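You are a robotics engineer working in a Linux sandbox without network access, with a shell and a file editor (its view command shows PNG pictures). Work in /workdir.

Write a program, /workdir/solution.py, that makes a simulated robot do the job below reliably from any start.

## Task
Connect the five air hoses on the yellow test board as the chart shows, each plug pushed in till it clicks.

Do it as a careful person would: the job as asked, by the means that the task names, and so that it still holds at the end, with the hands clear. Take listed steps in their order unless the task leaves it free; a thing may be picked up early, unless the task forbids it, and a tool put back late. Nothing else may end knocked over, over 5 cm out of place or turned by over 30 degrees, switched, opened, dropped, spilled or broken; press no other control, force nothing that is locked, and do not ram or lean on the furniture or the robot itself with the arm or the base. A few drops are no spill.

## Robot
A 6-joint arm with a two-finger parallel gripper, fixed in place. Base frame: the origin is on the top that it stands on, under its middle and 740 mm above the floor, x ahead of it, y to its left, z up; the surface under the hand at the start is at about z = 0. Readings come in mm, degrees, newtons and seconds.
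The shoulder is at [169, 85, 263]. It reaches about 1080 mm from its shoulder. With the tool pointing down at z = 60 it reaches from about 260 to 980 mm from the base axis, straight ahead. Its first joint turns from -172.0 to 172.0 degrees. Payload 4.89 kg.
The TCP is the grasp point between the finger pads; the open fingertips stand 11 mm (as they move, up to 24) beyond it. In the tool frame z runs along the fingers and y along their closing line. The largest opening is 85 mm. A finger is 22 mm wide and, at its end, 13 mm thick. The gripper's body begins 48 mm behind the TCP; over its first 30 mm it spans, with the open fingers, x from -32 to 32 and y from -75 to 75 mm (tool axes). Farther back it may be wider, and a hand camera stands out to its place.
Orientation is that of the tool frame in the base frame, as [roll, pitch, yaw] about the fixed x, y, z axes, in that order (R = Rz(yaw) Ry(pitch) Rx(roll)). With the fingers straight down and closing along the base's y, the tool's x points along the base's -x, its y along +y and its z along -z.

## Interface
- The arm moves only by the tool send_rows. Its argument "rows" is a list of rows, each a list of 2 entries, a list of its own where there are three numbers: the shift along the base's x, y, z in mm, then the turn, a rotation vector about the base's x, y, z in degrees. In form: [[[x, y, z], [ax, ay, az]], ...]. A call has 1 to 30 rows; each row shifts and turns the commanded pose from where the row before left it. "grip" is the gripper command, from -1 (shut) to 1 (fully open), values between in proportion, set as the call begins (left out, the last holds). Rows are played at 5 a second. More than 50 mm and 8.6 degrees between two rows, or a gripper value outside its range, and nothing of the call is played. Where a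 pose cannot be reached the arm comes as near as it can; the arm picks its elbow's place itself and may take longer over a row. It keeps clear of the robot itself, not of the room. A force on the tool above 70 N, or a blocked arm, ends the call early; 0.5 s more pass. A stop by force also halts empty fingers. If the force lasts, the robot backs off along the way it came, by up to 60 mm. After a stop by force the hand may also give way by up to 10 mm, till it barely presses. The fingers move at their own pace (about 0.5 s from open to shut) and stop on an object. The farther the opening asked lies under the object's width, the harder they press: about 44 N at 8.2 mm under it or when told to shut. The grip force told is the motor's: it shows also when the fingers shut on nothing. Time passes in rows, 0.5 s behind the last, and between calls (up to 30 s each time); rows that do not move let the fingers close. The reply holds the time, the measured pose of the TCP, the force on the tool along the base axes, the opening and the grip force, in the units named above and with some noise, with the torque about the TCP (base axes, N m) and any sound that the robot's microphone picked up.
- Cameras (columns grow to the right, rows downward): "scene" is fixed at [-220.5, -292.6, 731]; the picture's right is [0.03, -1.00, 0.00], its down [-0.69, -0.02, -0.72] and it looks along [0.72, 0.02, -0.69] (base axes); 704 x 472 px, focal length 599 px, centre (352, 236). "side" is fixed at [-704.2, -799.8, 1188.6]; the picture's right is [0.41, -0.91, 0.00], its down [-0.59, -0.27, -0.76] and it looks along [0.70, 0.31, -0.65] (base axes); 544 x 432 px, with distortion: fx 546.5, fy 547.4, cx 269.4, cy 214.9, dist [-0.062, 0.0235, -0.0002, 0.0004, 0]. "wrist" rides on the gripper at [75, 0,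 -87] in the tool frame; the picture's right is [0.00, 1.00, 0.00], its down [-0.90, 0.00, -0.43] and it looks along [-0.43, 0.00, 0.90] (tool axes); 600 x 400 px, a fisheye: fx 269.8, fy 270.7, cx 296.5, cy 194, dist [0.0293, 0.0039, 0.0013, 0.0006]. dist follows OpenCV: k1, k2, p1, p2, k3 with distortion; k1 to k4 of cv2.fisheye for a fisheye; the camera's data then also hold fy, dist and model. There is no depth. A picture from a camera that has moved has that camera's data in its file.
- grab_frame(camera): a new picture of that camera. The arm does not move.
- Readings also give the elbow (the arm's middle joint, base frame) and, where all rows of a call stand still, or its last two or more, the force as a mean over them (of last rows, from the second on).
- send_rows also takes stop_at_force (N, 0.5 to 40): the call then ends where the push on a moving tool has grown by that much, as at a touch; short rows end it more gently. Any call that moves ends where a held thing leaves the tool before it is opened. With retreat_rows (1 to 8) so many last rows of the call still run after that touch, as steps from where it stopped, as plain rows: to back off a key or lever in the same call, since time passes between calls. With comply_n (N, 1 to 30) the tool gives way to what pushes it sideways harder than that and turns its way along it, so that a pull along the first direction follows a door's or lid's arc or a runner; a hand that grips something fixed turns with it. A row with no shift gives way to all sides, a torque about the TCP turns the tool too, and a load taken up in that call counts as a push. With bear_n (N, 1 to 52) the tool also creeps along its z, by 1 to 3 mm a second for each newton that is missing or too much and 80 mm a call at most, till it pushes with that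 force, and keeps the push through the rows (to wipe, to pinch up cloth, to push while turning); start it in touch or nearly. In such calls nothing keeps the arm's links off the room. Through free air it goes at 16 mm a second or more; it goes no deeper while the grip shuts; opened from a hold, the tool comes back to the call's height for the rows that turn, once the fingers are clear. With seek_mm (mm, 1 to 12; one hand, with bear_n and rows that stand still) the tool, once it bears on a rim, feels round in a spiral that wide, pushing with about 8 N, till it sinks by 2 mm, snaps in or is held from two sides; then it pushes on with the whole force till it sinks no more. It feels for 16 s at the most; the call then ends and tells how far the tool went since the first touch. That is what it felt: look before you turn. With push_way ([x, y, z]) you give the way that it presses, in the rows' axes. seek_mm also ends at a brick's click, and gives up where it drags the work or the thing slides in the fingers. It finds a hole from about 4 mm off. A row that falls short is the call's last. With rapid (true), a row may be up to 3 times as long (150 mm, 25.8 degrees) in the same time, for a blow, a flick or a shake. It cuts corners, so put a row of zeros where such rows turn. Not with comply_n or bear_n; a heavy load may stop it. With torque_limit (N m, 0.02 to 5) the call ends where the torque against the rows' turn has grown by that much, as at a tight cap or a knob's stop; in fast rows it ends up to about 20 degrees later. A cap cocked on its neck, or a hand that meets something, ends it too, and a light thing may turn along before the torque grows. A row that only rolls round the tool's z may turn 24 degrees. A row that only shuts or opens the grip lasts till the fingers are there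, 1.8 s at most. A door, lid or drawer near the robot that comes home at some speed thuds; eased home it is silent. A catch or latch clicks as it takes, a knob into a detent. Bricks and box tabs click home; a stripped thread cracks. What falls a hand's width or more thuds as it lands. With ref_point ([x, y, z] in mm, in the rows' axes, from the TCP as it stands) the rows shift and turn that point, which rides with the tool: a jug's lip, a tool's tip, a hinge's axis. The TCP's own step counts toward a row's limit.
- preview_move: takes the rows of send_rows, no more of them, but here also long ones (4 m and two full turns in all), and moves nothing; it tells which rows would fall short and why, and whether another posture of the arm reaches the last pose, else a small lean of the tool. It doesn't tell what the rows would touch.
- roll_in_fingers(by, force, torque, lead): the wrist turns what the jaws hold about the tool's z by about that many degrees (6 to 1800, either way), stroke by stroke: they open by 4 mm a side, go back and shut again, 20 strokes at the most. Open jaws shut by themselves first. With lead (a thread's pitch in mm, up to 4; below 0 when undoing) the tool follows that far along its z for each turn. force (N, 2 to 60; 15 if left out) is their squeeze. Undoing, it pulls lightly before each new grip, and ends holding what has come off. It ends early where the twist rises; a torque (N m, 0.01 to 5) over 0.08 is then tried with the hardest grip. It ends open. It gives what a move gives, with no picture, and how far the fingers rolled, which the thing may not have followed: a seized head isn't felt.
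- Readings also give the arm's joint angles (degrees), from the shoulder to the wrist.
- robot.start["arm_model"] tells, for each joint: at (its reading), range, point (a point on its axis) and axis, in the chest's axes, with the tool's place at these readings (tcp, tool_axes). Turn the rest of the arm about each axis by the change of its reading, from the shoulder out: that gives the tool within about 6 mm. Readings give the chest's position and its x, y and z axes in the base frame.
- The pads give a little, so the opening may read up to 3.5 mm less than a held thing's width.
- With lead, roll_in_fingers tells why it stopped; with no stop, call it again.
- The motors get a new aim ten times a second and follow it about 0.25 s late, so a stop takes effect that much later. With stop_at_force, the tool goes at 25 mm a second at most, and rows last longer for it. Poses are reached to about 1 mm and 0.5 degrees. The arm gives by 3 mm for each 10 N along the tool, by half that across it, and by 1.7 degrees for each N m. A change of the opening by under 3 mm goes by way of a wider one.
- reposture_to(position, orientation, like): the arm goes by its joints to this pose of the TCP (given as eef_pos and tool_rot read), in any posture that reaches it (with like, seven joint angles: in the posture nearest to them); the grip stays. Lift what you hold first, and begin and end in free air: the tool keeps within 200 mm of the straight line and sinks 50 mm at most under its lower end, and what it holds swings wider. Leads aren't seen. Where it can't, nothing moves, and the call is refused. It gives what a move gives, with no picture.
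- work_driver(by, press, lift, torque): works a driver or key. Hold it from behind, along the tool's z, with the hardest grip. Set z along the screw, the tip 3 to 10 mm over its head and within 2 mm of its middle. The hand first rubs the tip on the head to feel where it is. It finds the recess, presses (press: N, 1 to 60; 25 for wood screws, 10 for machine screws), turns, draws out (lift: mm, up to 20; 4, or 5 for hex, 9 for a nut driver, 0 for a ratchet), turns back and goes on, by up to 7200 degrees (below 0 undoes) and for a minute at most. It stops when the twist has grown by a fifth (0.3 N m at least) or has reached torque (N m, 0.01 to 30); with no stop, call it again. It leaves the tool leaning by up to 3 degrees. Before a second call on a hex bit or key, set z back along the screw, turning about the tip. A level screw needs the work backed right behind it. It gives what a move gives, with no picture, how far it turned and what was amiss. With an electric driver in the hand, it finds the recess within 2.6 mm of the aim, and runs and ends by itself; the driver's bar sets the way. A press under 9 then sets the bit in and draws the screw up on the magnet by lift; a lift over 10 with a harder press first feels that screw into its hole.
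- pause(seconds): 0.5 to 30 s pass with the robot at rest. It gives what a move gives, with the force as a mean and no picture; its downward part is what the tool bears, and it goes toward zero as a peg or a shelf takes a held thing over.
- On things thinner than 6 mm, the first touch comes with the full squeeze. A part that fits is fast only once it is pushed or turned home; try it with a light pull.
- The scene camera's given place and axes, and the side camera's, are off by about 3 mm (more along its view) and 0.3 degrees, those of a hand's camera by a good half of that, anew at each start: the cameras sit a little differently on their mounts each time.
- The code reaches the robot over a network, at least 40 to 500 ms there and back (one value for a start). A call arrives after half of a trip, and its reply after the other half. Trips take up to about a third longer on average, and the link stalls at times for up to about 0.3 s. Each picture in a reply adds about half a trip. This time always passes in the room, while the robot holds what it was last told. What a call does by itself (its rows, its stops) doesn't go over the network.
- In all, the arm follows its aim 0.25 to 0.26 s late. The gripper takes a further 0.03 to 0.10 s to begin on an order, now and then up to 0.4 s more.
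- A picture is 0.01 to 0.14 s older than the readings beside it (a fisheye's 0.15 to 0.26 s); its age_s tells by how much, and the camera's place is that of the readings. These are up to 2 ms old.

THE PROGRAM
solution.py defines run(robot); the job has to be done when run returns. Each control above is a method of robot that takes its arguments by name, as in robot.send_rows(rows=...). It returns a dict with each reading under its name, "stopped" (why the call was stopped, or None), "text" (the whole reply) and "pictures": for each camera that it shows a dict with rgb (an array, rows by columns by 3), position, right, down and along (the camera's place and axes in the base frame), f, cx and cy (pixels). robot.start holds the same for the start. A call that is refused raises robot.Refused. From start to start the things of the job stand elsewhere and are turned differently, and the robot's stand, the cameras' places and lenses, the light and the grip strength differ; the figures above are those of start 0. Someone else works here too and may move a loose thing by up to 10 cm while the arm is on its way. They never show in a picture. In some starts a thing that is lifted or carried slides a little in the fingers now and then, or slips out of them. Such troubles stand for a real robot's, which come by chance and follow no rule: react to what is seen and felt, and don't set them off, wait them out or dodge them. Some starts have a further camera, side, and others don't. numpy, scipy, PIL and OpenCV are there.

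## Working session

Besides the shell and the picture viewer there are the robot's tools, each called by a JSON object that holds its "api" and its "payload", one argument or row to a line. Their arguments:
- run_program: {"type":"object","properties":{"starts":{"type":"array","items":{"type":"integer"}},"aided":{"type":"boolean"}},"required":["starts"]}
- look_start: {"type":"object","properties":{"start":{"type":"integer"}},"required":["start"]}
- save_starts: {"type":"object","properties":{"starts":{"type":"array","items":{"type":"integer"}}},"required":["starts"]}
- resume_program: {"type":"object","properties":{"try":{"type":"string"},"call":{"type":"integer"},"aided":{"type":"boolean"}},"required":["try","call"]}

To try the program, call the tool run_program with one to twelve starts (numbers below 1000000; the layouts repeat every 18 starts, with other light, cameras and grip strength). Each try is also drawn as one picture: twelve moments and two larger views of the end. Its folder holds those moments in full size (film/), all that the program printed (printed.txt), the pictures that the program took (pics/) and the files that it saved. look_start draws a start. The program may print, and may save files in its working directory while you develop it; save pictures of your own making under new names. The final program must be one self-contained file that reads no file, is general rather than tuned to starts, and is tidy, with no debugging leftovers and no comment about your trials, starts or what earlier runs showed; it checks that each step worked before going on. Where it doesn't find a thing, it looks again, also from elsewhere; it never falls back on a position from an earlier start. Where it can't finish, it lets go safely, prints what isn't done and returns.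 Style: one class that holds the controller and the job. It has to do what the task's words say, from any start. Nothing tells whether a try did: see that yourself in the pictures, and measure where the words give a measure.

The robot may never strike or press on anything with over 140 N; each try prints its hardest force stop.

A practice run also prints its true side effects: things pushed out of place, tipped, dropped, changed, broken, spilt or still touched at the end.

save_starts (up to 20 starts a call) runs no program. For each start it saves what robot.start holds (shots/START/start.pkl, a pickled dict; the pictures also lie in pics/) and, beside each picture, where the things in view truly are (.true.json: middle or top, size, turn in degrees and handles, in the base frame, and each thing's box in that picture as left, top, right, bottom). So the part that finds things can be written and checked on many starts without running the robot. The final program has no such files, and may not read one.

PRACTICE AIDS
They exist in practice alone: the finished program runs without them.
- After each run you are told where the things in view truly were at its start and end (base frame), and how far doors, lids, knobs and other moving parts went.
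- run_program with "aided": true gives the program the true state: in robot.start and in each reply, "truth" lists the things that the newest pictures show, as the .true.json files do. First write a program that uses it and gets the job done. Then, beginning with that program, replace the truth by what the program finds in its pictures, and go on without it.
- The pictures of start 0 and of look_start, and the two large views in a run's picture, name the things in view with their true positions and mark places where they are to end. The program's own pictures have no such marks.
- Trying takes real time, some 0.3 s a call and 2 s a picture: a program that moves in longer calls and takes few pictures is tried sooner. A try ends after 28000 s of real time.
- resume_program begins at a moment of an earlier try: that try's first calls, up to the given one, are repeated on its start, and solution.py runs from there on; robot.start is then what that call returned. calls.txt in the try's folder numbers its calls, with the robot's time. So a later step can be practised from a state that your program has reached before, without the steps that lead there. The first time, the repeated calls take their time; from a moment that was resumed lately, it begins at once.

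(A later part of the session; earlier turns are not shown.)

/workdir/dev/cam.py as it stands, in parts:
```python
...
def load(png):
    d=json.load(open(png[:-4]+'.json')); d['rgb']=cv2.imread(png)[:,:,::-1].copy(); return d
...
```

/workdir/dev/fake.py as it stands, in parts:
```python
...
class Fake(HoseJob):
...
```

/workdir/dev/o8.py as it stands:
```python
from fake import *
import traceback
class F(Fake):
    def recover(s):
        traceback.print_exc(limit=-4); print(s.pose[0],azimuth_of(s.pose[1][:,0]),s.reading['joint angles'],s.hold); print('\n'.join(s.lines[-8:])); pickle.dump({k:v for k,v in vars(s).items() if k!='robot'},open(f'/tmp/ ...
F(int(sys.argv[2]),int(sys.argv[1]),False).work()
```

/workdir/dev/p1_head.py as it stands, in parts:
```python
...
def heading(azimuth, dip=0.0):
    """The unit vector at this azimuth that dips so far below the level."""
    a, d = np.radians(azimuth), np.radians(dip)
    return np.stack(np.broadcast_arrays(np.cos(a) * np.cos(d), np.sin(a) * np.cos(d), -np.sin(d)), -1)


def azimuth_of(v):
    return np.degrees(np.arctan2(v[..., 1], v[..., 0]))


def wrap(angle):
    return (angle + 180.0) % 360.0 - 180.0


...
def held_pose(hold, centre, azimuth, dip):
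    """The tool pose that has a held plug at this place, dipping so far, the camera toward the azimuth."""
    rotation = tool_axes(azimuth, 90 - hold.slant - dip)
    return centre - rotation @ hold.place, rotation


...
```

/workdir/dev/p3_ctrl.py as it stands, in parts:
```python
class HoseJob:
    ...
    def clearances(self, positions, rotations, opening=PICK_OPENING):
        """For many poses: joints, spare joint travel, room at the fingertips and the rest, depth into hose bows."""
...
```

```bash
cd /workdir/dev; export OMP_NUM_THREADS=1; python3 o8.py 0 2 2>&1 | cut -c1-220 | tail -6 > /tmp/f1 & python3 o8.py 0 13 2>&1 | cut -c1-220 | tail -6 > /tmp/f2; wait; cat /tmp/f1 /tmp/f2; cat > o9.py <<'E'
from fake import *
np.set_printoptions(precision=0,suppress=True,linewidth=220,formatter={'float':lambda x:'%4.0f'%x})
for n in (2,13):
  j=Fake(n,0,False); vars(j).update(pickle.load(open(f'/tmp/st{n}.pkl','rb')))
  az=np.arange(270.,351,5); print('az   ',az,j.hold)
  for c,dip in (((-285,59,69),90),((-285,59,99),90),((-285,59,125),90),((-285,59,170),90),((-285,20,125),90)):
    r=j.clearances(*held_pose(j.hold,np.array(c,float),az,dip),14); print(c,dip); print('spare',r.spare); print('body ',r.body)
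E
python3 o9.py
```

```text
2[291] steer 52.4 [15, 15, 15, 15, 30, 45, 60, 75, 90, 105, 120, 135, 135, 135, 150, 165, 195, 225, 240, 240] 18.3
2[315] push False 6.0 [-0.0, 0.0] [-0.3, -0.1, -0.5] ['snap']
2[346] grasp 34.4 {}
2[351] hold 14.0 0.0 [-1.2, 0.0, 19.1] 35.0
2[351] steer fails at 9 9
2[351] MISHAP no clear way to SWING A
13[287] steer 39.4 [195, 180, 180, 180, 180, 180, 180, 180, 180, 180, 165, 150, 150, 150, 165, 180, 195, 225, 240, 240] 17.2
13[309] push False 6.0 [0.0, 0.0] [0.1, 0.0, 0.7] ['snap']
13[330] grasp 201.6 {}
13[335] hold 14.0 0.2 [-1.2, -0.0, 19.1] 35.0
13[335] steer 126.2 [92, 159, 197, 234, 262, 269, 286, 314, 300] inf
13[335] MISHAP no clear way to SWING A
az    [ 270  275  280  285  290  295  300  305  310  315  320  325  330  335  340  345  350] namespace(colour='green', place=array([  -1,    0,   19]), far_end=None, slant=np.float64(35.0))
(-285, 59, 69) 90
spare [  -4   -2   -0    2    3    5    7    8    8    6    4    2    0   -2   -4   -4   -2]
body  [ -53  -44  -28  -14   -0    2    4    8   12   17   22   28   31   26   22   17   13]
(-285, 59, 99) 90
spare [  -0    1    3    4    6    7    9    9    8    6    4    2    0   -2   -4   -4   -2]
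body  [ -23  -25  -32  -25  -10    7   22   34   36   39   42   45   40   35   30   26   22]
(-285, 59, 125) 90
spare [   3    5    6    7    8   10   11    9    8    6    4    2    0   -2   -4   -4   -2]
body  [ -24  -13  -39  -51  -48  -35  -20   -4   10   23   34   41   47   42   37   33   29]
(-285, 59, 170) 90
spare [   9   10   11   13   14   13   11    9    8    6    4    2    0   -2   -4   -4   -2]
body  [ -46  -32  -18  -45  -66  -77  -70  -56  -41  -26  -14   -9   -3    3    8   12   16]
(-285, 20, 125) 90
spare [   5    6    8    9    8    7    5    4    2    0   -2   -4   -5   -3   -1    2    4]
body  [ -18   -7  -16  -20  -18  -10   -0   11   21   31   40   49   57   61   63   65   65]
az    [ 270  275  280  285  290  295  300  305  310  315  320  325  330  335  340  345  350] namespace(colour='green', place=array([  -1,   -0,   19]), far_end=None, slant=np.float64(35.0))
(-285, 59, 69) 90
spare [  -3   -1    1    2    4    6    8    9    9    7    5    3    1   -1   -3   -5   -3]
body  [ -53  -36  -21   -7    3    6    9   13   18   23   29   32   31   26   22   17   13]
(-285, 59, 99) 90
spare [   0    2    3    5    7    8   10   11    9    7    5    3    1   -1   -3   -5   -3]
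body  [ -24  -34  -31  -17    0   17   33   37   40   43   44   45   40   35   30   26   22]
(-285, 59, 125) 90
spare [   4    5    6    8    9   11   12   11    9    7    5    3    1   -1   -3   -5   -3]
body  [ -12  -31  -50  -52  -41  -26   -9    6   21   34   42   49   47   42   37   33   29]
(-285, 59, 170) 90
spare [  10   11   12   13   14   14   13   11    9    7    5    3    1   -1   -3   -5   -3]
body  [ -41  -26  -35  -59  -76  -75  -61  -45  -30  -15   -7   -1    6   12   17   21   23]
(-285, 20, 125) 90
spare [   6    7    8   10   10    9    7    5    3    2   -0   -2   -4   -4   -2    1    3]
body  [  -8  -13  -22  -21  -14   -4    7   19   30   40   49   58   65   66   66   66   65]
```

{"api": "run_program", "payload": {
  "starts": [1,3,10],
  "aided": true
}}

```text
start 1: the program ran to its end; ended at 787 s after 329 calls; force stops 0; side effects: none; picture: runs/014_start1/film.png
truly, at the start (base frame, mm): green air hose middle [436.0, -244.0, 4.0]; green hose plug middle [245.0, -237.0, 7.0], turned -179.0 degrees; green hose plug middle [627.0, -252.0, 7.0], turned 175.0 degrees; orange air hose middle [557.0, -361.0, 4.0]; orange hose plug middle [366.0, -364.0, 7.0], turned 175.0 degrees; orange hose plug middle [748.0, -355.0, 7.0], turned -178.0 degrees; yellow air hose middle [471.0, -287.0, 4.0]; yellow hose plug middle [280.0, -289.0, 7.0], turned 174.0 degrees; yellow hose plug middle [662.0, -285.0, 7.0], turned 176.0 degrees; red air hose middle [505.0, -222.0, 4.0]; red hose plug middle [317.0, -187.0, 7.0], turned 170.0 degrees; red hose plug middle [695.0, -232.0, 7.0], turned 176.0 degrees; blue air hose middle [424.0, -328.0, 4.0]; blue hose plug middle [237.0, -360.0, 7.0], turned -149.0 degrees; blue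 hose plug middle [615.0, -324.0, 7.0], turned 152.0 degrees; air plan chart middle [431.0, 107.0, 133.0], turned 10.0 degrees
truly, at the end (base frame, mm): green air hose middle [301.0, -88.0, 149.0]; green hose plug middle [400.0, -129.0, 61.0], turned 40.0 degrees; green hose plug middle [195.0, -70.0, 67.0], turned -96.0 degrees; orange air hose middle [349.0, -95.0, 154.0]; orange hose plug middle [440.0, -129.0, 61.0], turned 78.0 degrees; orange hose plug middle [245.0, -70.0, 67.0], turned 169.0 degrees; yellow air hose middle [399.0, -91.0, 154.0]; yellow hose plug middle [480.0, -129.0, 61.0], turned 180.0 degrees; yellow hose plug middle [330.0, -60.0, 57.0], turned -100.0 degrees; red air hose middle [601.0, -75.0, 145.0]; red hose plug middle [650.0, -70.0, 67.0], turned 112.0 degrees; red hose plug middle [520.0, -129.0, 62.0], turned 17.0 degrees; blue air hose middle [343.0, -311.0, 5.0]; blue hose plug middle [534.0, -308.0, 7.0], turned -1.0 degrees; blue hose plug middle [153.0, -315.0, 8.0], turned 180.0 degrees
[414] MISHAP the plug did not click into SWING B
[507] MISHAP the plug did not click into SWING B
[759] MISHAP the blue plug sits badly in the fingers
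[786] SEATED 8 mishaps 3

start 3: the program ran to its end; ended at 778 s after 350 calls; force stops 0; side effects: blue hose a on the floor; blue hose b on the floor; picture: runs/014_start3/film.png
truly, at the start (base frame, mm): green air hose middle [130.0, 473.0, 5.0]; green hose plug middle [144.0, 283.0, 7.0], turned -96.0 degrees; green hose plug middle [105.0, 662.0, 14.0], turned -64.0 degrees; orange air hose middle [277.0, 543.0, 4.0]; orange hose plug middle [278.0, 351.0, 7.0], turned -96.0 degrees; orange hose plug middle [275.0, 733.0, 7.0], turned -94.0 degrees; yellow air hose middle [188.0, 523.0, 7.0]; yellow hose plug middle [187.0, 333.0, 7.0], turned -74.0 degrees; yellow hose plug middle [215.0, 712.0, 7.0], turned 79.0 degrees; red air hose middle [96.0, 571.0, 4.0]; red hose plug middle [85.0, 380.0, 7.0], turned -73.0 degrees; red hose plug middle [104.0, 762.0, 7.0], turned -112.0 degrees; blue air hose middle [187.0, 577.0, 4.0]; blue hose plug middle [221.0, 389.0, 7.0], turned -77.0 degrees; blue hose plug middle [135.0, 760.0, 7.0], turned -81.0 degrees; air plan chart middle [-242.0, 438.0, 133.0], turned 98.0 degrees
truly, at the end (base frame, mm): green air hose middle [-30.0, 286.0, 124.0]; green hose plug middle [29.0, 399.0, 62.0], turned 145.0 degrees; green hose plug middle [-30.0, 195.0, 67.0], turned 30.0 degrees; orange air hose middle [-4.0, 349.0, 154.0]; orange hose plug middle [-30.0, 245.0, 67.0], turned 102.0 degrees; orange hose plug middle [29.0, 440.0, 61.0], turned -11.0 degrees; yellow air hose middle [-1.0, 407.0, 153.0]; yellow hose plug middle [29.0, 480.0, 61.0], turned 69.0 degrees; yellow hose plug middle [-40.0, 330.0, 57.0], turned -3.0 degrees; red air hose middle [5.0, 584.0, 161.0]; red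 hose plug middle [-30.0, 650.0, 67.0], turned -159.0 degrees; red hose plug middle [29.0, 520.0, 61.0], turned 111.0 degrees; blue air hose middle [520.0, 295.0, -735.0]; blue hose plug middle [632.0, 447.0, -732.0], turned -119.0 degrees; air plan chart middle [-242.0, 438.0, 133.0], turned 98.0 degrees
[214] MISHAP the plug did not click into valve 1
[577] MISHAP a move ended early (stopped in row 3: the held thing left the tool; the commanded pose is now the measured one)
[774] MISHAP no plug can be taken
[778] SEATED 8 mishaps 3

start 10: the program ran to its end; ended at 815 s after 375 calls; force stops 0; side effects: none; picture: runs/014_start10/film.png
truly, at the start (base frame, mm): green air hose middle [705.0, 12.0, 4.0]; green hose plug middle [514.0, 7.0, 7.0], turned -174.0 degrees; green hose plug middle [896.0, 14.0, 7.0], turned 177.0 degrees; orange air hose middle [858.0, -94.0, 4.0]; orange hose plug middle [672.0, -55.0, 7.0], turned 154.0 degrees; orange hose plug middle [1047.0, -99.0, 7.0], turned -168.0 degrees; yellow air hose middle [761.0, -24.0, 4.0]; yellow hose plug middle [570.0, -19.0, 7.0], turned -173.0 degrees; yellow hose plug middle [952.0, -30.0, 7.0], turned 177.0 degrees; red air hose middle [862.0, -8.0, 6.0]; red hose plug middle [672.0, -32.0, 8.0], turned 10.0 degrees; red hose plug middle [1052.0, 7.0, 7.0], turned 175.0 degrees; blue air hose middle [756.0, -150.0, 4.0]; blue hose plug middle [565.0, -164.0, 7.0], turned -165.0 degrees; blue hose plug middle [946.0, -138.0, 7.0], turned 173.0 degrees; air plan chart middle [900.0, 286.0, 133.0], turned 3.0 degrees
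truly, at the end (base frame, mm): green air hose middle [603.0, 84.0, 88.0]; green hose plug middle [496.0, 130.0, 67.0], turned 165.0 degrees; green hose plug middle [631.0, 87.0, 18.0], turned 56.0 degrees; orange air hose middle [650.0, 100.0, 154.0]; orange hose plug middle [740.0, 71.0, 61.0], turned 68.0 degrees; orange hose plug middle [546.0, 130.0, 67.0], turned -179.0 degrees; yellow air hose middle [711.0, 100.0, 153.0]; yellow hose plug middle [630.0, 140.0, 57.0], turned 79.0 degrees; yellow hose plug middle [780.0, 72.0, 61.0], turned 178.0 degrees; red air hose middle [886.0, 101.0, 162.0]; red hose plug middle [950.0, 130.0, 67.0], turned 91.0 degrees; red hose plug middle [820.0, 71.0, 63.0], turned 149.0 degrees; blue air hose middle [973.0, 127.0, 119.0]; blue hose plug middle [861.0, 71.0, 61.0], turned 113.0 degrees; blue hose plug middle [1055.0, 130.0, 68.0], turned -118.0 degrees; air plan chart middle [900.0, 286.0, 133.0], turned 3.0 degrees
[56] MISHAP0 regrasp [61, 62, 72]
[534] MISHAP the plug did not click into SWING A
[616] MISHAP the plug did not click into SWING A
[815] SEATED 10 mishaps 2
```

```bash
cd /workdir; cat > dev/ev.sh <<'E'
# ev.sh RUN FROM TO
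awk -v a=$2 -v b=$3 '{t=substr($1,2,length($1)-2)+0} t>=a && t<=b' /workdir/runs/$1/log.txt | cut -c1-${4:-200}
E
sh dev/ev.sh 014_start1 360 420; echo ...; sh dev/ev.sh 014_start1 470 510;  echo ...; sh dev/ev.sh 014_start1 715 790; echo; grep -h -E "push|seek|press" runs/014_start1/log.txt | cut -c1-120
```

```text
[367]  plug [217.0, -54.2, 15.9] [339.0, 48.0, -14.0] [0.26, 0.24, 0.2] 0.38 1.0 true off [-0.9, 0.5, 1.5, 3.0, 4.2]
[367] grasp 24.83 {}
[373] hold 13.9 22.8 [-1.58, 0.0, 19.03] 42.23
[373] steer 41.49 [305, 282, 269, 256, 253, 249, 246, 263, 260] 14.16
[387]  plug [-235.0, 59.0, 98.9] [-100.0, 90.0, 0.0] [13.9] 1.32 0.82 true off [2.7, -0.2, 3.3, 3.6, 20.5]
[391] push True 0.43 [-0.25, -0.31] [0.6, -0.4, 1.3] []
[396] seek  it sank and bears again, or is h 7.48 [-0.05, -4.29] []
[398] press True 7.51 [-0.4, -1.3, 1.4] []
[401]  plug [-235.1, 58.8, 98.2] [-100.0, 90.0, 0.0] [13.9] -0.29 0.84 true off [1.1, -0.2, 3.0, 3.5, 20.5]
[405] push True -0.46 [-0.26, 0.28] [0.0, 0.3, 1.0] []
[409] seek  it sank and bears again, or is h 7.27 [-1.84, -3.53] []
[410] press True 7.27 [0.2, -1.0, 1.4] []
[414] MISHAP the plug did not click into SWING B
[414] steer 24.48 [246, 249, 252, 265, 278, 292, 305, 308, 318, 318] 14.7
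...
[477]  plug [-235.3, 58.6, 98.6] [-101.0, 90.0, 0.0] [13.9] -1.17 0.85 true off [-0.5, -0.3, 0.8, 1.7, 9.3]
[481] push True -1.22 [0.36, -0.39] [0.4, -0.1, 0.9] []
[488] seek  it sank and bears again, or is h 6.05 [0.76, 2.6] []
[489] press True 6.45 [0.7, 0.7, -1.3] []
[493]  plug [-235.5, 58.6, 98.6] [-101.0, 90.0, 0.0] [13.9] -0.31 0.84 true off [1.5, -0.2, 0.9, 1.6, 8.8]
[496] push True -1.35 [0.4, 0.04] [-1.0, 0.8, 0.1] []
[502] seek  it sank and bears again, or is h 6.35 [0.68, 1.62] []
[504] press True 7.85 [-0.6, -1.1, -4.1] []
[507] MISHAP the plug did not click into SWING B
[507] steer 24.56 [246, 249, 252, 265, 279, 292, 305, 308, 318, 318] 14.63
...
[716] grasps blue[133, -195, 7]=2 blue[-242, -230, 7]=2
[716] CHOSE blue  []
[733]  plug [132.4, -194.7, 7.1] [354.0, -1.0, -5.0] [0.12, 0.1, 0.1] 0.22 1.0 true off [0.2, -0.5, -0.5, -0.4, -1.2]
[733] grasp 2.04 {}
[740] hold 14.1 23.0 [-4.84, -0.0, 22.31] 41.8
[740] landing 11.9 valve 5 215.0 -5.25
[740] steer 54.0 [0, 0, 0, 0, 0, 15, 15, 15, 15, 15, 15, 15, 20, 20, 20, 20, 20, 5, 5, 360] 33.66
[759]  plug [82.0, 0.2, 94.2] [-0.0, 90.0, 0.0] [14.1] 0.33 0.15 true off [0.1, 0.4, 0.1, 0.0, -0.0]
[759] MISHAP the blue plug sits badly in the fingers
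[759] lane 0.0 [45.0, -185.0, 4.0] 180
[759] steer 29.21 [0, 0, 0, 0, 15, 30, 45, 60, 75, 90, 105, 120, 150, 165, 180, 180, 180, 180] 25.06
[786] SEATED 8 mishaps 3

[80] push True -0.7 [0.2, 0.18] [0.0, -0.6, 0.9] []
[86] seek  it sank and bears again, or is h 6.38 [-1.3, -0.37] []
[88] press True 8.16 [0.9, -1.2, -3.0] []
[95] push True 0.25 [0.12, 0.12] [0.3, 0.8, -0.9] []
[100] seek  it sank and bears again, or is h 11.52 [0.69, -0.31] ['snap']
[139] push True 2.26 [0.33, 0.65] [0.6, 0.2, -1.2] []
[150] seek  it sank and bears again, or is h 11.24 [0.94, 0.4] ['snap']
[205] push True 2.79 [0.74, 0.18] [0.4, -0.3, -1.8] []
[209] seek  it sank and bears again, or is h 10.9 [-0.39, -0.6] ['snap']
[256] push True -0.98 [0.42, -0.01] [-0.5, -0.6, 0.2] []
[262] seek  it sank and bears again, or is h 8.85 [-1.61, 1.38] []
[264] press True 11.1 [-0.5, -0.4, 0.9] ['snap']
[330] push True 0.31 [0.34, 0.55] [-0.2, 1.0, 0.3] []
[335] seek  it sank and bears again, or is h 11.19 [0.18, -0.4] ['snap']
[391] push True 0.43 [-0.25, -0.31] [0.6, -0.4, 1.3] []
[396] seek  it sank and bears again, or is h 7.48 [-0.05, -4.29] []
[398] press True 7.51 [-0.4, -1.3, 1.4] []
[405] push True -0.46 [-0.26, 0.28] [0.0, 0.3, 1.0] []
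[409] seek  it sank and bears again, or is h 7.27 [-1.84, -3.53] []
[410] press True 7.27 [0.2, -1.0, 1.4] []
[481] push True -1.22 [0.36, -0.39] [0.4, -0.1, 0.9] []
[488] seek  it sank and bears again, or is h 6.05 [0.76, 2.6] []
[489] press True 6.45 [0.7, 0.7, -1.3] []
[496] push True -1.35 [0.4, 0.04] [-1.0, 0.8, 0.1] []
[502] seek  it sank and bears again, or is h 6.35 [0.68, 1.62] []
[504] press True 7.85 [-0.6, -1.1, -4.1] []
[575] push True -0.89 [-0.05, -0.76] [0.2, 0.3, 0.8] []
[580] seek  it sank and bears again, or is h 8.5 [0.71, 1.2] []
[582] press True 10.73 [-0.4, 0.0, 0.5] ['snap']
[644] push True 3.53 [-0.66, -0.43] [-0.4, -1.2, -0.8] []
[654] seek  it sank and bears again, or is h 11.45 [-0.25, -0.54] ['snap']
[696] push True 2.56 [-0.01, 0.78] [-0.2, 0.3, -0.9] []
[703] seek  it sank and bears again, or is h 10.6 [0.28, -0.45] ['snap']
```

```bash
cd /workdir; sh dev/ev.sh 014_start3 180 216; echo ...; sh dev/ev.sh 014_start3 530 780; echo;  sh dev/ev.sh 014_start10 480 700 | grep -v -E "steer|grasp"; sh dev/ev.sh 014_start10 800 820
```

```text
[182]  plug [-79.6, -0.0, 92.5] [-120.0, 90.0, 0.0] [13.9] -0.58 0.88 true off [-0.5, 0.4, 1.1, 1.9, 9.2]
[186] push True -0.81 [0.14, -0.78] [-0.3, 0.1, 0.8] []
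[193] seek  it sank and bears again, or is h 6.91 [-2.22, -7.13] []
[195] press True 6.95 [0.2, 0.8, 1.3] []
[198]  plug [-79.4, -0.6, 93.6] [-120.0, 90.0, 0.0] [13.9] 0.04 0.88 true off [-0.3, -0.1, 0.7, 1.9, 9.2]
[202] push True -0.78 [-0.71, -0.31] [0.4, -0.3, 1.2] []
[209] seek  it sank and bears again, or is h 6.97 [-3.86, -5.97] []
[211] press True 6.91 [0.9, 0.0, 0.8] []
[214] MISHAP the plug did not click into valve 1
[214] lane 0.0 [95.0, -197.0, 4.0] 180
[214] steer 26.39 [225, 210, 195, 180, 180, 180, 180, 180, 180, 180, 180, 180, 180, 180, 180, 180, 180, 180] 14.7
...
[543] grasps red[281, -75, 7]=9 red[-98, -57, 7]=inf
[543] CHOSE red  []
[563]  plug [279.9, -74.6, 8.3] [357.0, -2.0, -4.0] [0.11, 0.12, 0.1] 0.61 1.0 true off [-0.2, 0.7, -1.0, -0.1, -1.6]
[563] grasp 8.87 {}
[569] hold 14.0 36.6 [-4.38, -0.0, 22.13] 56.1
[569] landing 16.62 LIFT UP 305.0 15.75
[569] steer 49.74 [15, 15, 15, 15, 30, 45, 60, 75, 90, 105, 120, 135, 140, 140, 155, 170, 185, 200, 215, 230] 17.4
[577] MISHAP a move ended early (stopped in row 3: the held thing left the tool; the commanded pose is now the measured one)
[596] grasps red[286, -81, 7]=8 red[-92, -58, 7]=inf
[596] CHOSE red  []
[616]  plug [284.8, -81.3, 8.4] [-1.0, -2.0, -4.0] [0.11, 0.12, 0.11] 0.59 1.0 true off [-0.1, 1.4, -1.1, 1.1, -1.8]
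[616] grasp 8.54 {}
[622] hold 14.6 37.3 [-3.82, -0.0, 21.77] 56.2
[622] landing 16.72 LIFT UP 305.0 15.75
[622] steer 49.63 [15, 15, 15, 15, 30, 45, 60, 75, 90, 105, 120, 135, 140, 140, 155, 170, 185, 200, 215, 230] 17.7
[645]  plug [170.6, 58.5, 100.8] [-130.0, 90.0, 0.0] [14.0] 0.05 0.87 true off [-0.1, 0.0, 0.7, 0.0, -0.0]
[649] push True 0.93 [0.16, 1.16] [-2.7, 3.2, -0.8] []
[653] seek  it sank and bears again, or is h 11.32 [0.35, 0.98] ['snap']
[680] hold 13.9 36.5 [-0.36, -0.0, 21.0] 42.2
[683] landing 5.56 valve 4 225.0 -3.75
[683] steer 40.86 [210, 195, 180, 165, 165, 150, 135, 120, 105, 90, 75, 45, 45, 45, 45, 45, 45, 30, 30, 20] 15.9
[703]  plug [40.3, -0.1, 92.6] [20.0, 90.0, 0.0] [13.9] -1.67 0.8 true off [-0.3, 0.4, -1.0, 2.8, 1.0]
[707] push True -0.65 [0.24, 0.06] [-4.7, 0.8, -0.3] []
[711] seek  it sank and bears again, or is h 9.91 [1.17, 1.61] ['snap']
[722] landed [-12.09, -24.44, 18.0] 223.3 290.39
[730]  plug [-170.0, -196.9, 14.7] [231.0, 36.0, -6.0] [0.12, 0.14, 0.1] 0.66 1.0 true off [-1.8, -0.4, 0.1, -0.8, 3.8]
[730] grasp 0.5 {}
[737] hold 14.3 36.5 [-2.01, 0.0, 18.79] 41.92
[737] steer 16.48 [233, 234, 234, 244, 254, 264, 274, 284, 290] 11.7
[749]  plug [169.8, 59.4, 98.8] [-70.0, 90.0, 0.0] [14.0] -1.95 0.84 true off [-1.1, -0.7, 0.2, -2.8, -1.0]
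[753] push True 1.3 [0.05, 1.23] [-0.3, -0.3, -0.5] []
[761] seek  it sank and bears again, or is h 10.7 [0.31, 1.21] ['snap']
[774] grasps
[774] MISHAP no plug can be taken
[778] SEATED 8 mishaps 3

[487]  plug [194.3, -59.4, 15.5] [337.0, 37.0, 11.0] [0.17, 0.18, 0.13] -0.69 1.0 true off [-1.8, 1.0, -1.4, 2.8, 0.8]
[493] hold 18.4 34.6 [-2.18, 0.0, 19.98] 42.03
[507]  plug [-286.1, 59.4, 98.0] [-90.0, 90.0, 0.0] [14.3] -2.55 0.9 true off [-0.5, -0.5, -4.4, -0.0, -3.0]
[510] push True -2.35 [0.72, 0.38] [0.4, -0.3, 0.7] []
[516] seek  it sank and bears again, or is h 5.78 [2.28, 4.41] []
[518] press True 5.79 [0.2, -0.2, 0.7] []
[521]  plug [-284.1, 57.7, 99.9] [-90.0, 90.0, 0.0] [14.3] -0.08 0.92 true off [2.4, 0.4, -5.1, 2.8, -5.7]
[524] push True -2.43 [0.55, 1.08] [-0.2, -0.5, 0.5] []
[529] seek  it sank and bears again, or is h 5.66 [-0.33, 5.1] []
[531] press True 5.68 [0.1, -0.3, 2.2] []
[534] MISHAP the plug did not click into SWING A
[553] landed [14.75, -4.8, 18.0] 347.21 280.45
[568]  plug [190.7, -62.0, 16.5] [1.0, 45.0, 27.0] [0.17, 0.16, 0.14] -0.53 1.0 true off [-1.6, 0.6, 0.1, -0.7, 1.9]
[574] hold 14.5 34.2 [-1.51, -0.0, 19.71] 34.88
[590]  plug [-283.9, 59.6, 100.0] [-110.0, 90.0, 0.0] [14.5] -0.84 0.89 true off [1.6, -0.1, -1.3, -0.4, 15.2]
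[594] push True -2.58 [0.43, -0.88] [-0.2, 0.2, 1.3] []
[599] seek  it sank and bears again, or is h 2.66 [-0.26, 2.6] []
[602]  plug [-285.2, 58.5, 98.9] [-111.0, 90.0, 0.0] [13.9] -0.1 0.89 true off [2.4, -0.2, -2.3, -0.8, 14.0]
[605] push True -2.42 [-0.1, 0.01] [0.3, 1.1, 0.6] []
[614] seek  it sank and bears again, or is h 2.7 [0.58, 1.95] []
[616] MISHAP the plug did not click into SWING A
[655]  plug [53.5, -222.0, 8.4] [237.0, 1.0, -6.0] [0.12, 0.13, 0.13] 0.26 1.0 true off [0.6, -0.5, -0.4, 1.3, -2.0]
[661] hold 14.0 34.9 [-6.42, 0.0, 22.09] 48.9
[672]  plug [-285.3, 58.0, 101.0] [-100.0, 90.0, 0.0] [14.0] -0.26 0.72 true off [0.6, -0.3, 0.3, -0.5, -3.0]
[676] push True 0.64 [-0.75, -0.5] [0.0, -3.3, 0.5] []
[679] seek  it sank and bears again, or is h 8.83 [-0.96, -1.31] []
[681] press True 10.94 [-0.7, 0.3, -1.4] ['snap']
[693] CHOSE orange  []
[804] seek  it sank and bears again, or is h 10.71 [0.22, -2.57] ['snap']
[815] inspect valve 4 [[-3.0, 0.8], [-2.6, 0.8], [-3.1, 0.8], [-2.4, 0.8]]
[815] inspect LIFT UP [[-1.6, 0.8], [-0.5, 0.9]]
[815] inspect valve 5 [[0.3, 0.7], [0.6, 0.7], [0.2, 0.6], [3.9, 0.7]]
[815] inspect LIFT DOWN [[0.0, 0.8], [4.5, 0.6]]
[815] inspect valve 3 [[-1.4, 0.8], [-1.2, 0.8], [-2.0, 0.7], [-0.5, 0.8]]
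[815] inspect VACUUM [[0.0, 0.9], [-1.0, 0.8], [-1.0, 0.8]]
[815] inspect valve 1 [[0.9, -0.3], [1.0, -0.3], [0.9, -0.3], [0.6, -0.3]]
[815] inspect SWING A [[-1.6, 0.9], [-1.6, 0.8]]
[815] inspect valve 2 [[-2.2, 0.8], [-2.3, 0.7], [-2.2, 0.8], [-1.7, 0.8]]
[815] inspect SWING B [[-2.2, 0.9], [-2.2, 0.9], [-1.7, 0.9]]
[815] SEATED 10 mishaps 2
```

```bash
cd /workdir/dev; cat > o10.py <<'E'
from viz import *
for run in sys.argv[1:]:
  for f in sorted(glob.glob(f'../runs/{run}/k*hold.pkl')):
    t,s=load(f); h=t.hold; P,R=t.pose
    c=P+R@h.place
    T=[x for x in s['truth'] if x['name']==h.colour+' hose plug']
    x=min(T,key=lambda x:np.linalg.norm((np.array(x['centre'])-s['origin'])@s['axes']-c))
    q=(np.array(x['centre'])-s['origin'])@s['axes']-c; az=azimuth_of(R[:,0])
    print(f[8:-9],h.colour,'open',s['reading']['opening'],'az %.0f'%az,'toward hand %.1f side %.1f down %.1f'%(q@heading(az),q@heading(az+90),-q[2]-2.5),'tilt',x['tilt'],'yaw rel %.0f'%wrap(x['yaw']-azimuth_of(s['axes'][:,0])-az),h.place.round(1))
E
python3 o10.py 014_start1 014_start3 014_start10; ls ../runs/014_start3/pics | grep scene | grep png | tr '\n' ' '
```

```text
014_start1/k0076 yellow open 14.4 az 0 toward hand -0.1 side 0.2 down -0.0 tilt 6 yaw rel 180 [-3.5  0.  21.6]
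014_start1/k0091 yellow open 14.4 az 0 toward hand -0.2 side 0.3 down 1.2 tilt 5 yaw rel 180 [-4.4  0.  20.7]
014_start1/k0135 yellow open 14.0 az -100 toward hand 1.8 side 0.0 down -0.8 tilt 0 yaw rel -1 [-1.4 -0.  18.9]
014_start1/k0201 green open 13.9 az -140 toward hand -0.1 side 0.5 down -0.5 tilt 3 yaw rel 180 [-4.8  0.  21.7]
014_start1/k0252 green open 20.0 az -40 toward hand 1.1 side 0.4 down 0.3 tilt 5 yaw rel -50 [-2.9 -0.  20.2]
014_start1/k0326 orange open 14.0 az -100 toward hand -0.1 side 0.3 down -1.1 tilt 5 yaw rel -180 [-3.8 -0.  22.2]
014_start1/k0387 orange open 13.9 az -100 toward hand 3.3 side -0.2 down 2.7 tilt 18 yaw rel -90 [-1.6  0.  19. ]
014_start1/k0401 orange open 13.9 az -100 toward hand 3.0 side -0.2 down 1.1 tilt 18 yaw rel -90 [-0.7 -0.  20. ]
014_start1/k0477 orange open 13.9 az -101 toward hand 0.8 side -0.3 down -0.5 tilt 8 yaw rel -90 [-2.1 -0.  19.6]
014_start1/k0493 orange open 13.9 az -101 toward hand 0.9 side -0.2 down 1.5 tilt 8 yaw rel -90 [-2.9  0.  18.7]
014_start1/k0571 orange open 14.0 az -100 toward hand 0.9 side 0.2 down -1.3 tilt 7 yaw rel -90 [-3.1  0.  19.8]
014_start1/k0640 red open 14.0 az 10 toward hand 0.6 side -0.0 down 1.8 tilt 4 yaw rel 1 [-4.5  0.  22.9]
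014_start1/k0691 red open 13.9 az -70 toward hand 0.1 side -0.6 down -0.9 tilt 3 yaw rel -180 [-1.6 -0.  18.7]
014_start1/k0759 blue open 14.1 az -0 toward hand 0.1 side 0.4 down 0.1 tilt 1 yaw rel 0 [-4.8 -0.  22.3]
014_start3/k0076 yellow open 13.8 az 160 toward hand 0.7 side 0.1 down -1.2 tilt 1 yaw rel -179 [-5.1 -0.  21.8]
014_start3/k0120 yellow open 14.0 az -90 toward hand -1.3 side -0.2 down -1.4 tilt 2 yaw rel 0 [-1.7  0.  18.9]
014_start3/k0182 green open 13.9 az -120 toward hand 1.1 side 0.4 down -0.5 tilt 10 yaw rel -180 [-4.4  0.  21.7]
014_start3/k0198 green open 13.9 az -120 toward hand 0.7 side -0.1 down -0.3 tilt 10 yaw rel -180 [-4.8 -0.  21.2]
014_start3/k0286 green open 14.1 az -120 toward hand 1.1 side -0.1 down -1.0 tilt 4 yaw rel -180 [-4.4  0.  21.9]
014_start3/k0303 green open 14.1 az -120 toward hand 1.6 side 0.3 down -0.2 tilt 3 yaw rel -180 [-4.4 -0.  21.9]
014_start3/k0354 green open 13.9 az -60 toward hand -0.5 side -0.1 down -1.2 tilt 5 yaw rel 0 [-3.4 -0.  22.4]
014_start3/k0426 orange open 14.2 az -100 toward hand 1.1 side 0.6 down -0.4 tilt 4 yaw rel -1 [-3.5  0.  22.2]
014_start3/k0471 orange open 19.1 az -80 toward hand -0.2 side 0.2 down -1.3 tilt 3 yaw rel 119 [-4.7  0.  21.9]
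014_start3/k0645 red open 14.0 az -130 toward hand 0.7 side 0.0 down -0.1 tilt 1 yaw rel 0 [-3.8 -0.  21.8]
014_start3/k0703 red open 13.9 az 20 toward hand -1.0 side 0.4 down -0.3 tilt 3 yaw rel 0 [-0.4 -0.  21. ]
014_start3/k0749 red open 14.0 az -70 toward hand 0.2 side -0.7 down -1.1 tilt 2 yaw rel 179 [-2.   0.  18.8]
014_start10/k0135 red open 13.8 az 150 toward hand 0.4 side 0.2 down -0.3 tilt 2 yaw rel 0 [-5.7  0.  21.7]
014_start10/k0178 red open 14.1 az -90 toward hand 0.8 side -0.4 down -0.9 tilt 2 yaw rel -180 [-2.4 -0.  21.5]
014_start10/k0240 blue open 14.1 az -70 toward hand 0.1 side 0.0 down -0.2 tilt 1 yaw rel -180 [-4.1 -0.  21.2]
014_start10/k0287 blue open 14.2 az -120 toward hand -2.3 side -0.1 down -0.7 tilt 2 yaw rel 0 [-1.9  0.  18.4]
014_start10/k0353 yellow open 14.0 az -180 toward hand -0.1 side -0.1 down -1.2 tilt 0 yaw rel -1 [-6.7  0.  22.4]
014_start10/k0393 yellow open 14.2 az -100 toward hand 1.5 side 0.4 down -1.4 tilt 2 yaw rel -179 [-5.9  0.  22.6]
014_start10/k0448 green open 13.8 az -150 toward hand -0.1 side 0.1 down 0.0 tilt 0 yaw rel -179 [-5.9  0.  29. ]
014_start10/k0507 green open 14.3 az -90 toward hand -4.4 side -0.5 down -0.5 tilt 1 yaw rel 0 [-2.2  0.  20. ]
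014_start10/k0521 green open 14.3 az -90 toward hand -5.1 side 0.4 down 2.4 tilt 1 yaw rel 0 [-3.9 -0.  18.1]
014_start10/k0590 green open 14.5 az -110 toward hand -1.3 side -0.1 down 1.6 tilt 15 yaw rel -92 [-1.5 -0.  19.7]
014_start10/k0602 green open 13.9 az -111 toward hand -2.3 side -0.2 down 2.4 tilt 15 yaw rel -90 [-2. -0. 19.]
014_start10/k0672 green open 14.0 az -100 toward hand 0.3 side -0.3 down 0.6 tilt 2 yaw rel -91 [-6.4  0.  22.1]
014_start10/k0731 orange open 14.2 az -110 toward hand -0.3 side 0.3 down 0.6 tilt 0 yaw rel 180 [-3.9 -0.  23.7]
014_start10/k0789 orange open 18.9 az -90 toward hand 0.4 side -0.1 down -2.2 tilt 4 yaw rel -60 [-3.5 -0.  19.6]
000_scene.png 045_scene.png 079_scene.png 106_scene.png 123_scene.png 128_scene.png 158_scene.png 197_scene.png 222_scene.png 251_scene.png 274_scene.png 298_scene.png 326_scene.png 353_scene.png 382_scene.png 391_scene.png 
```

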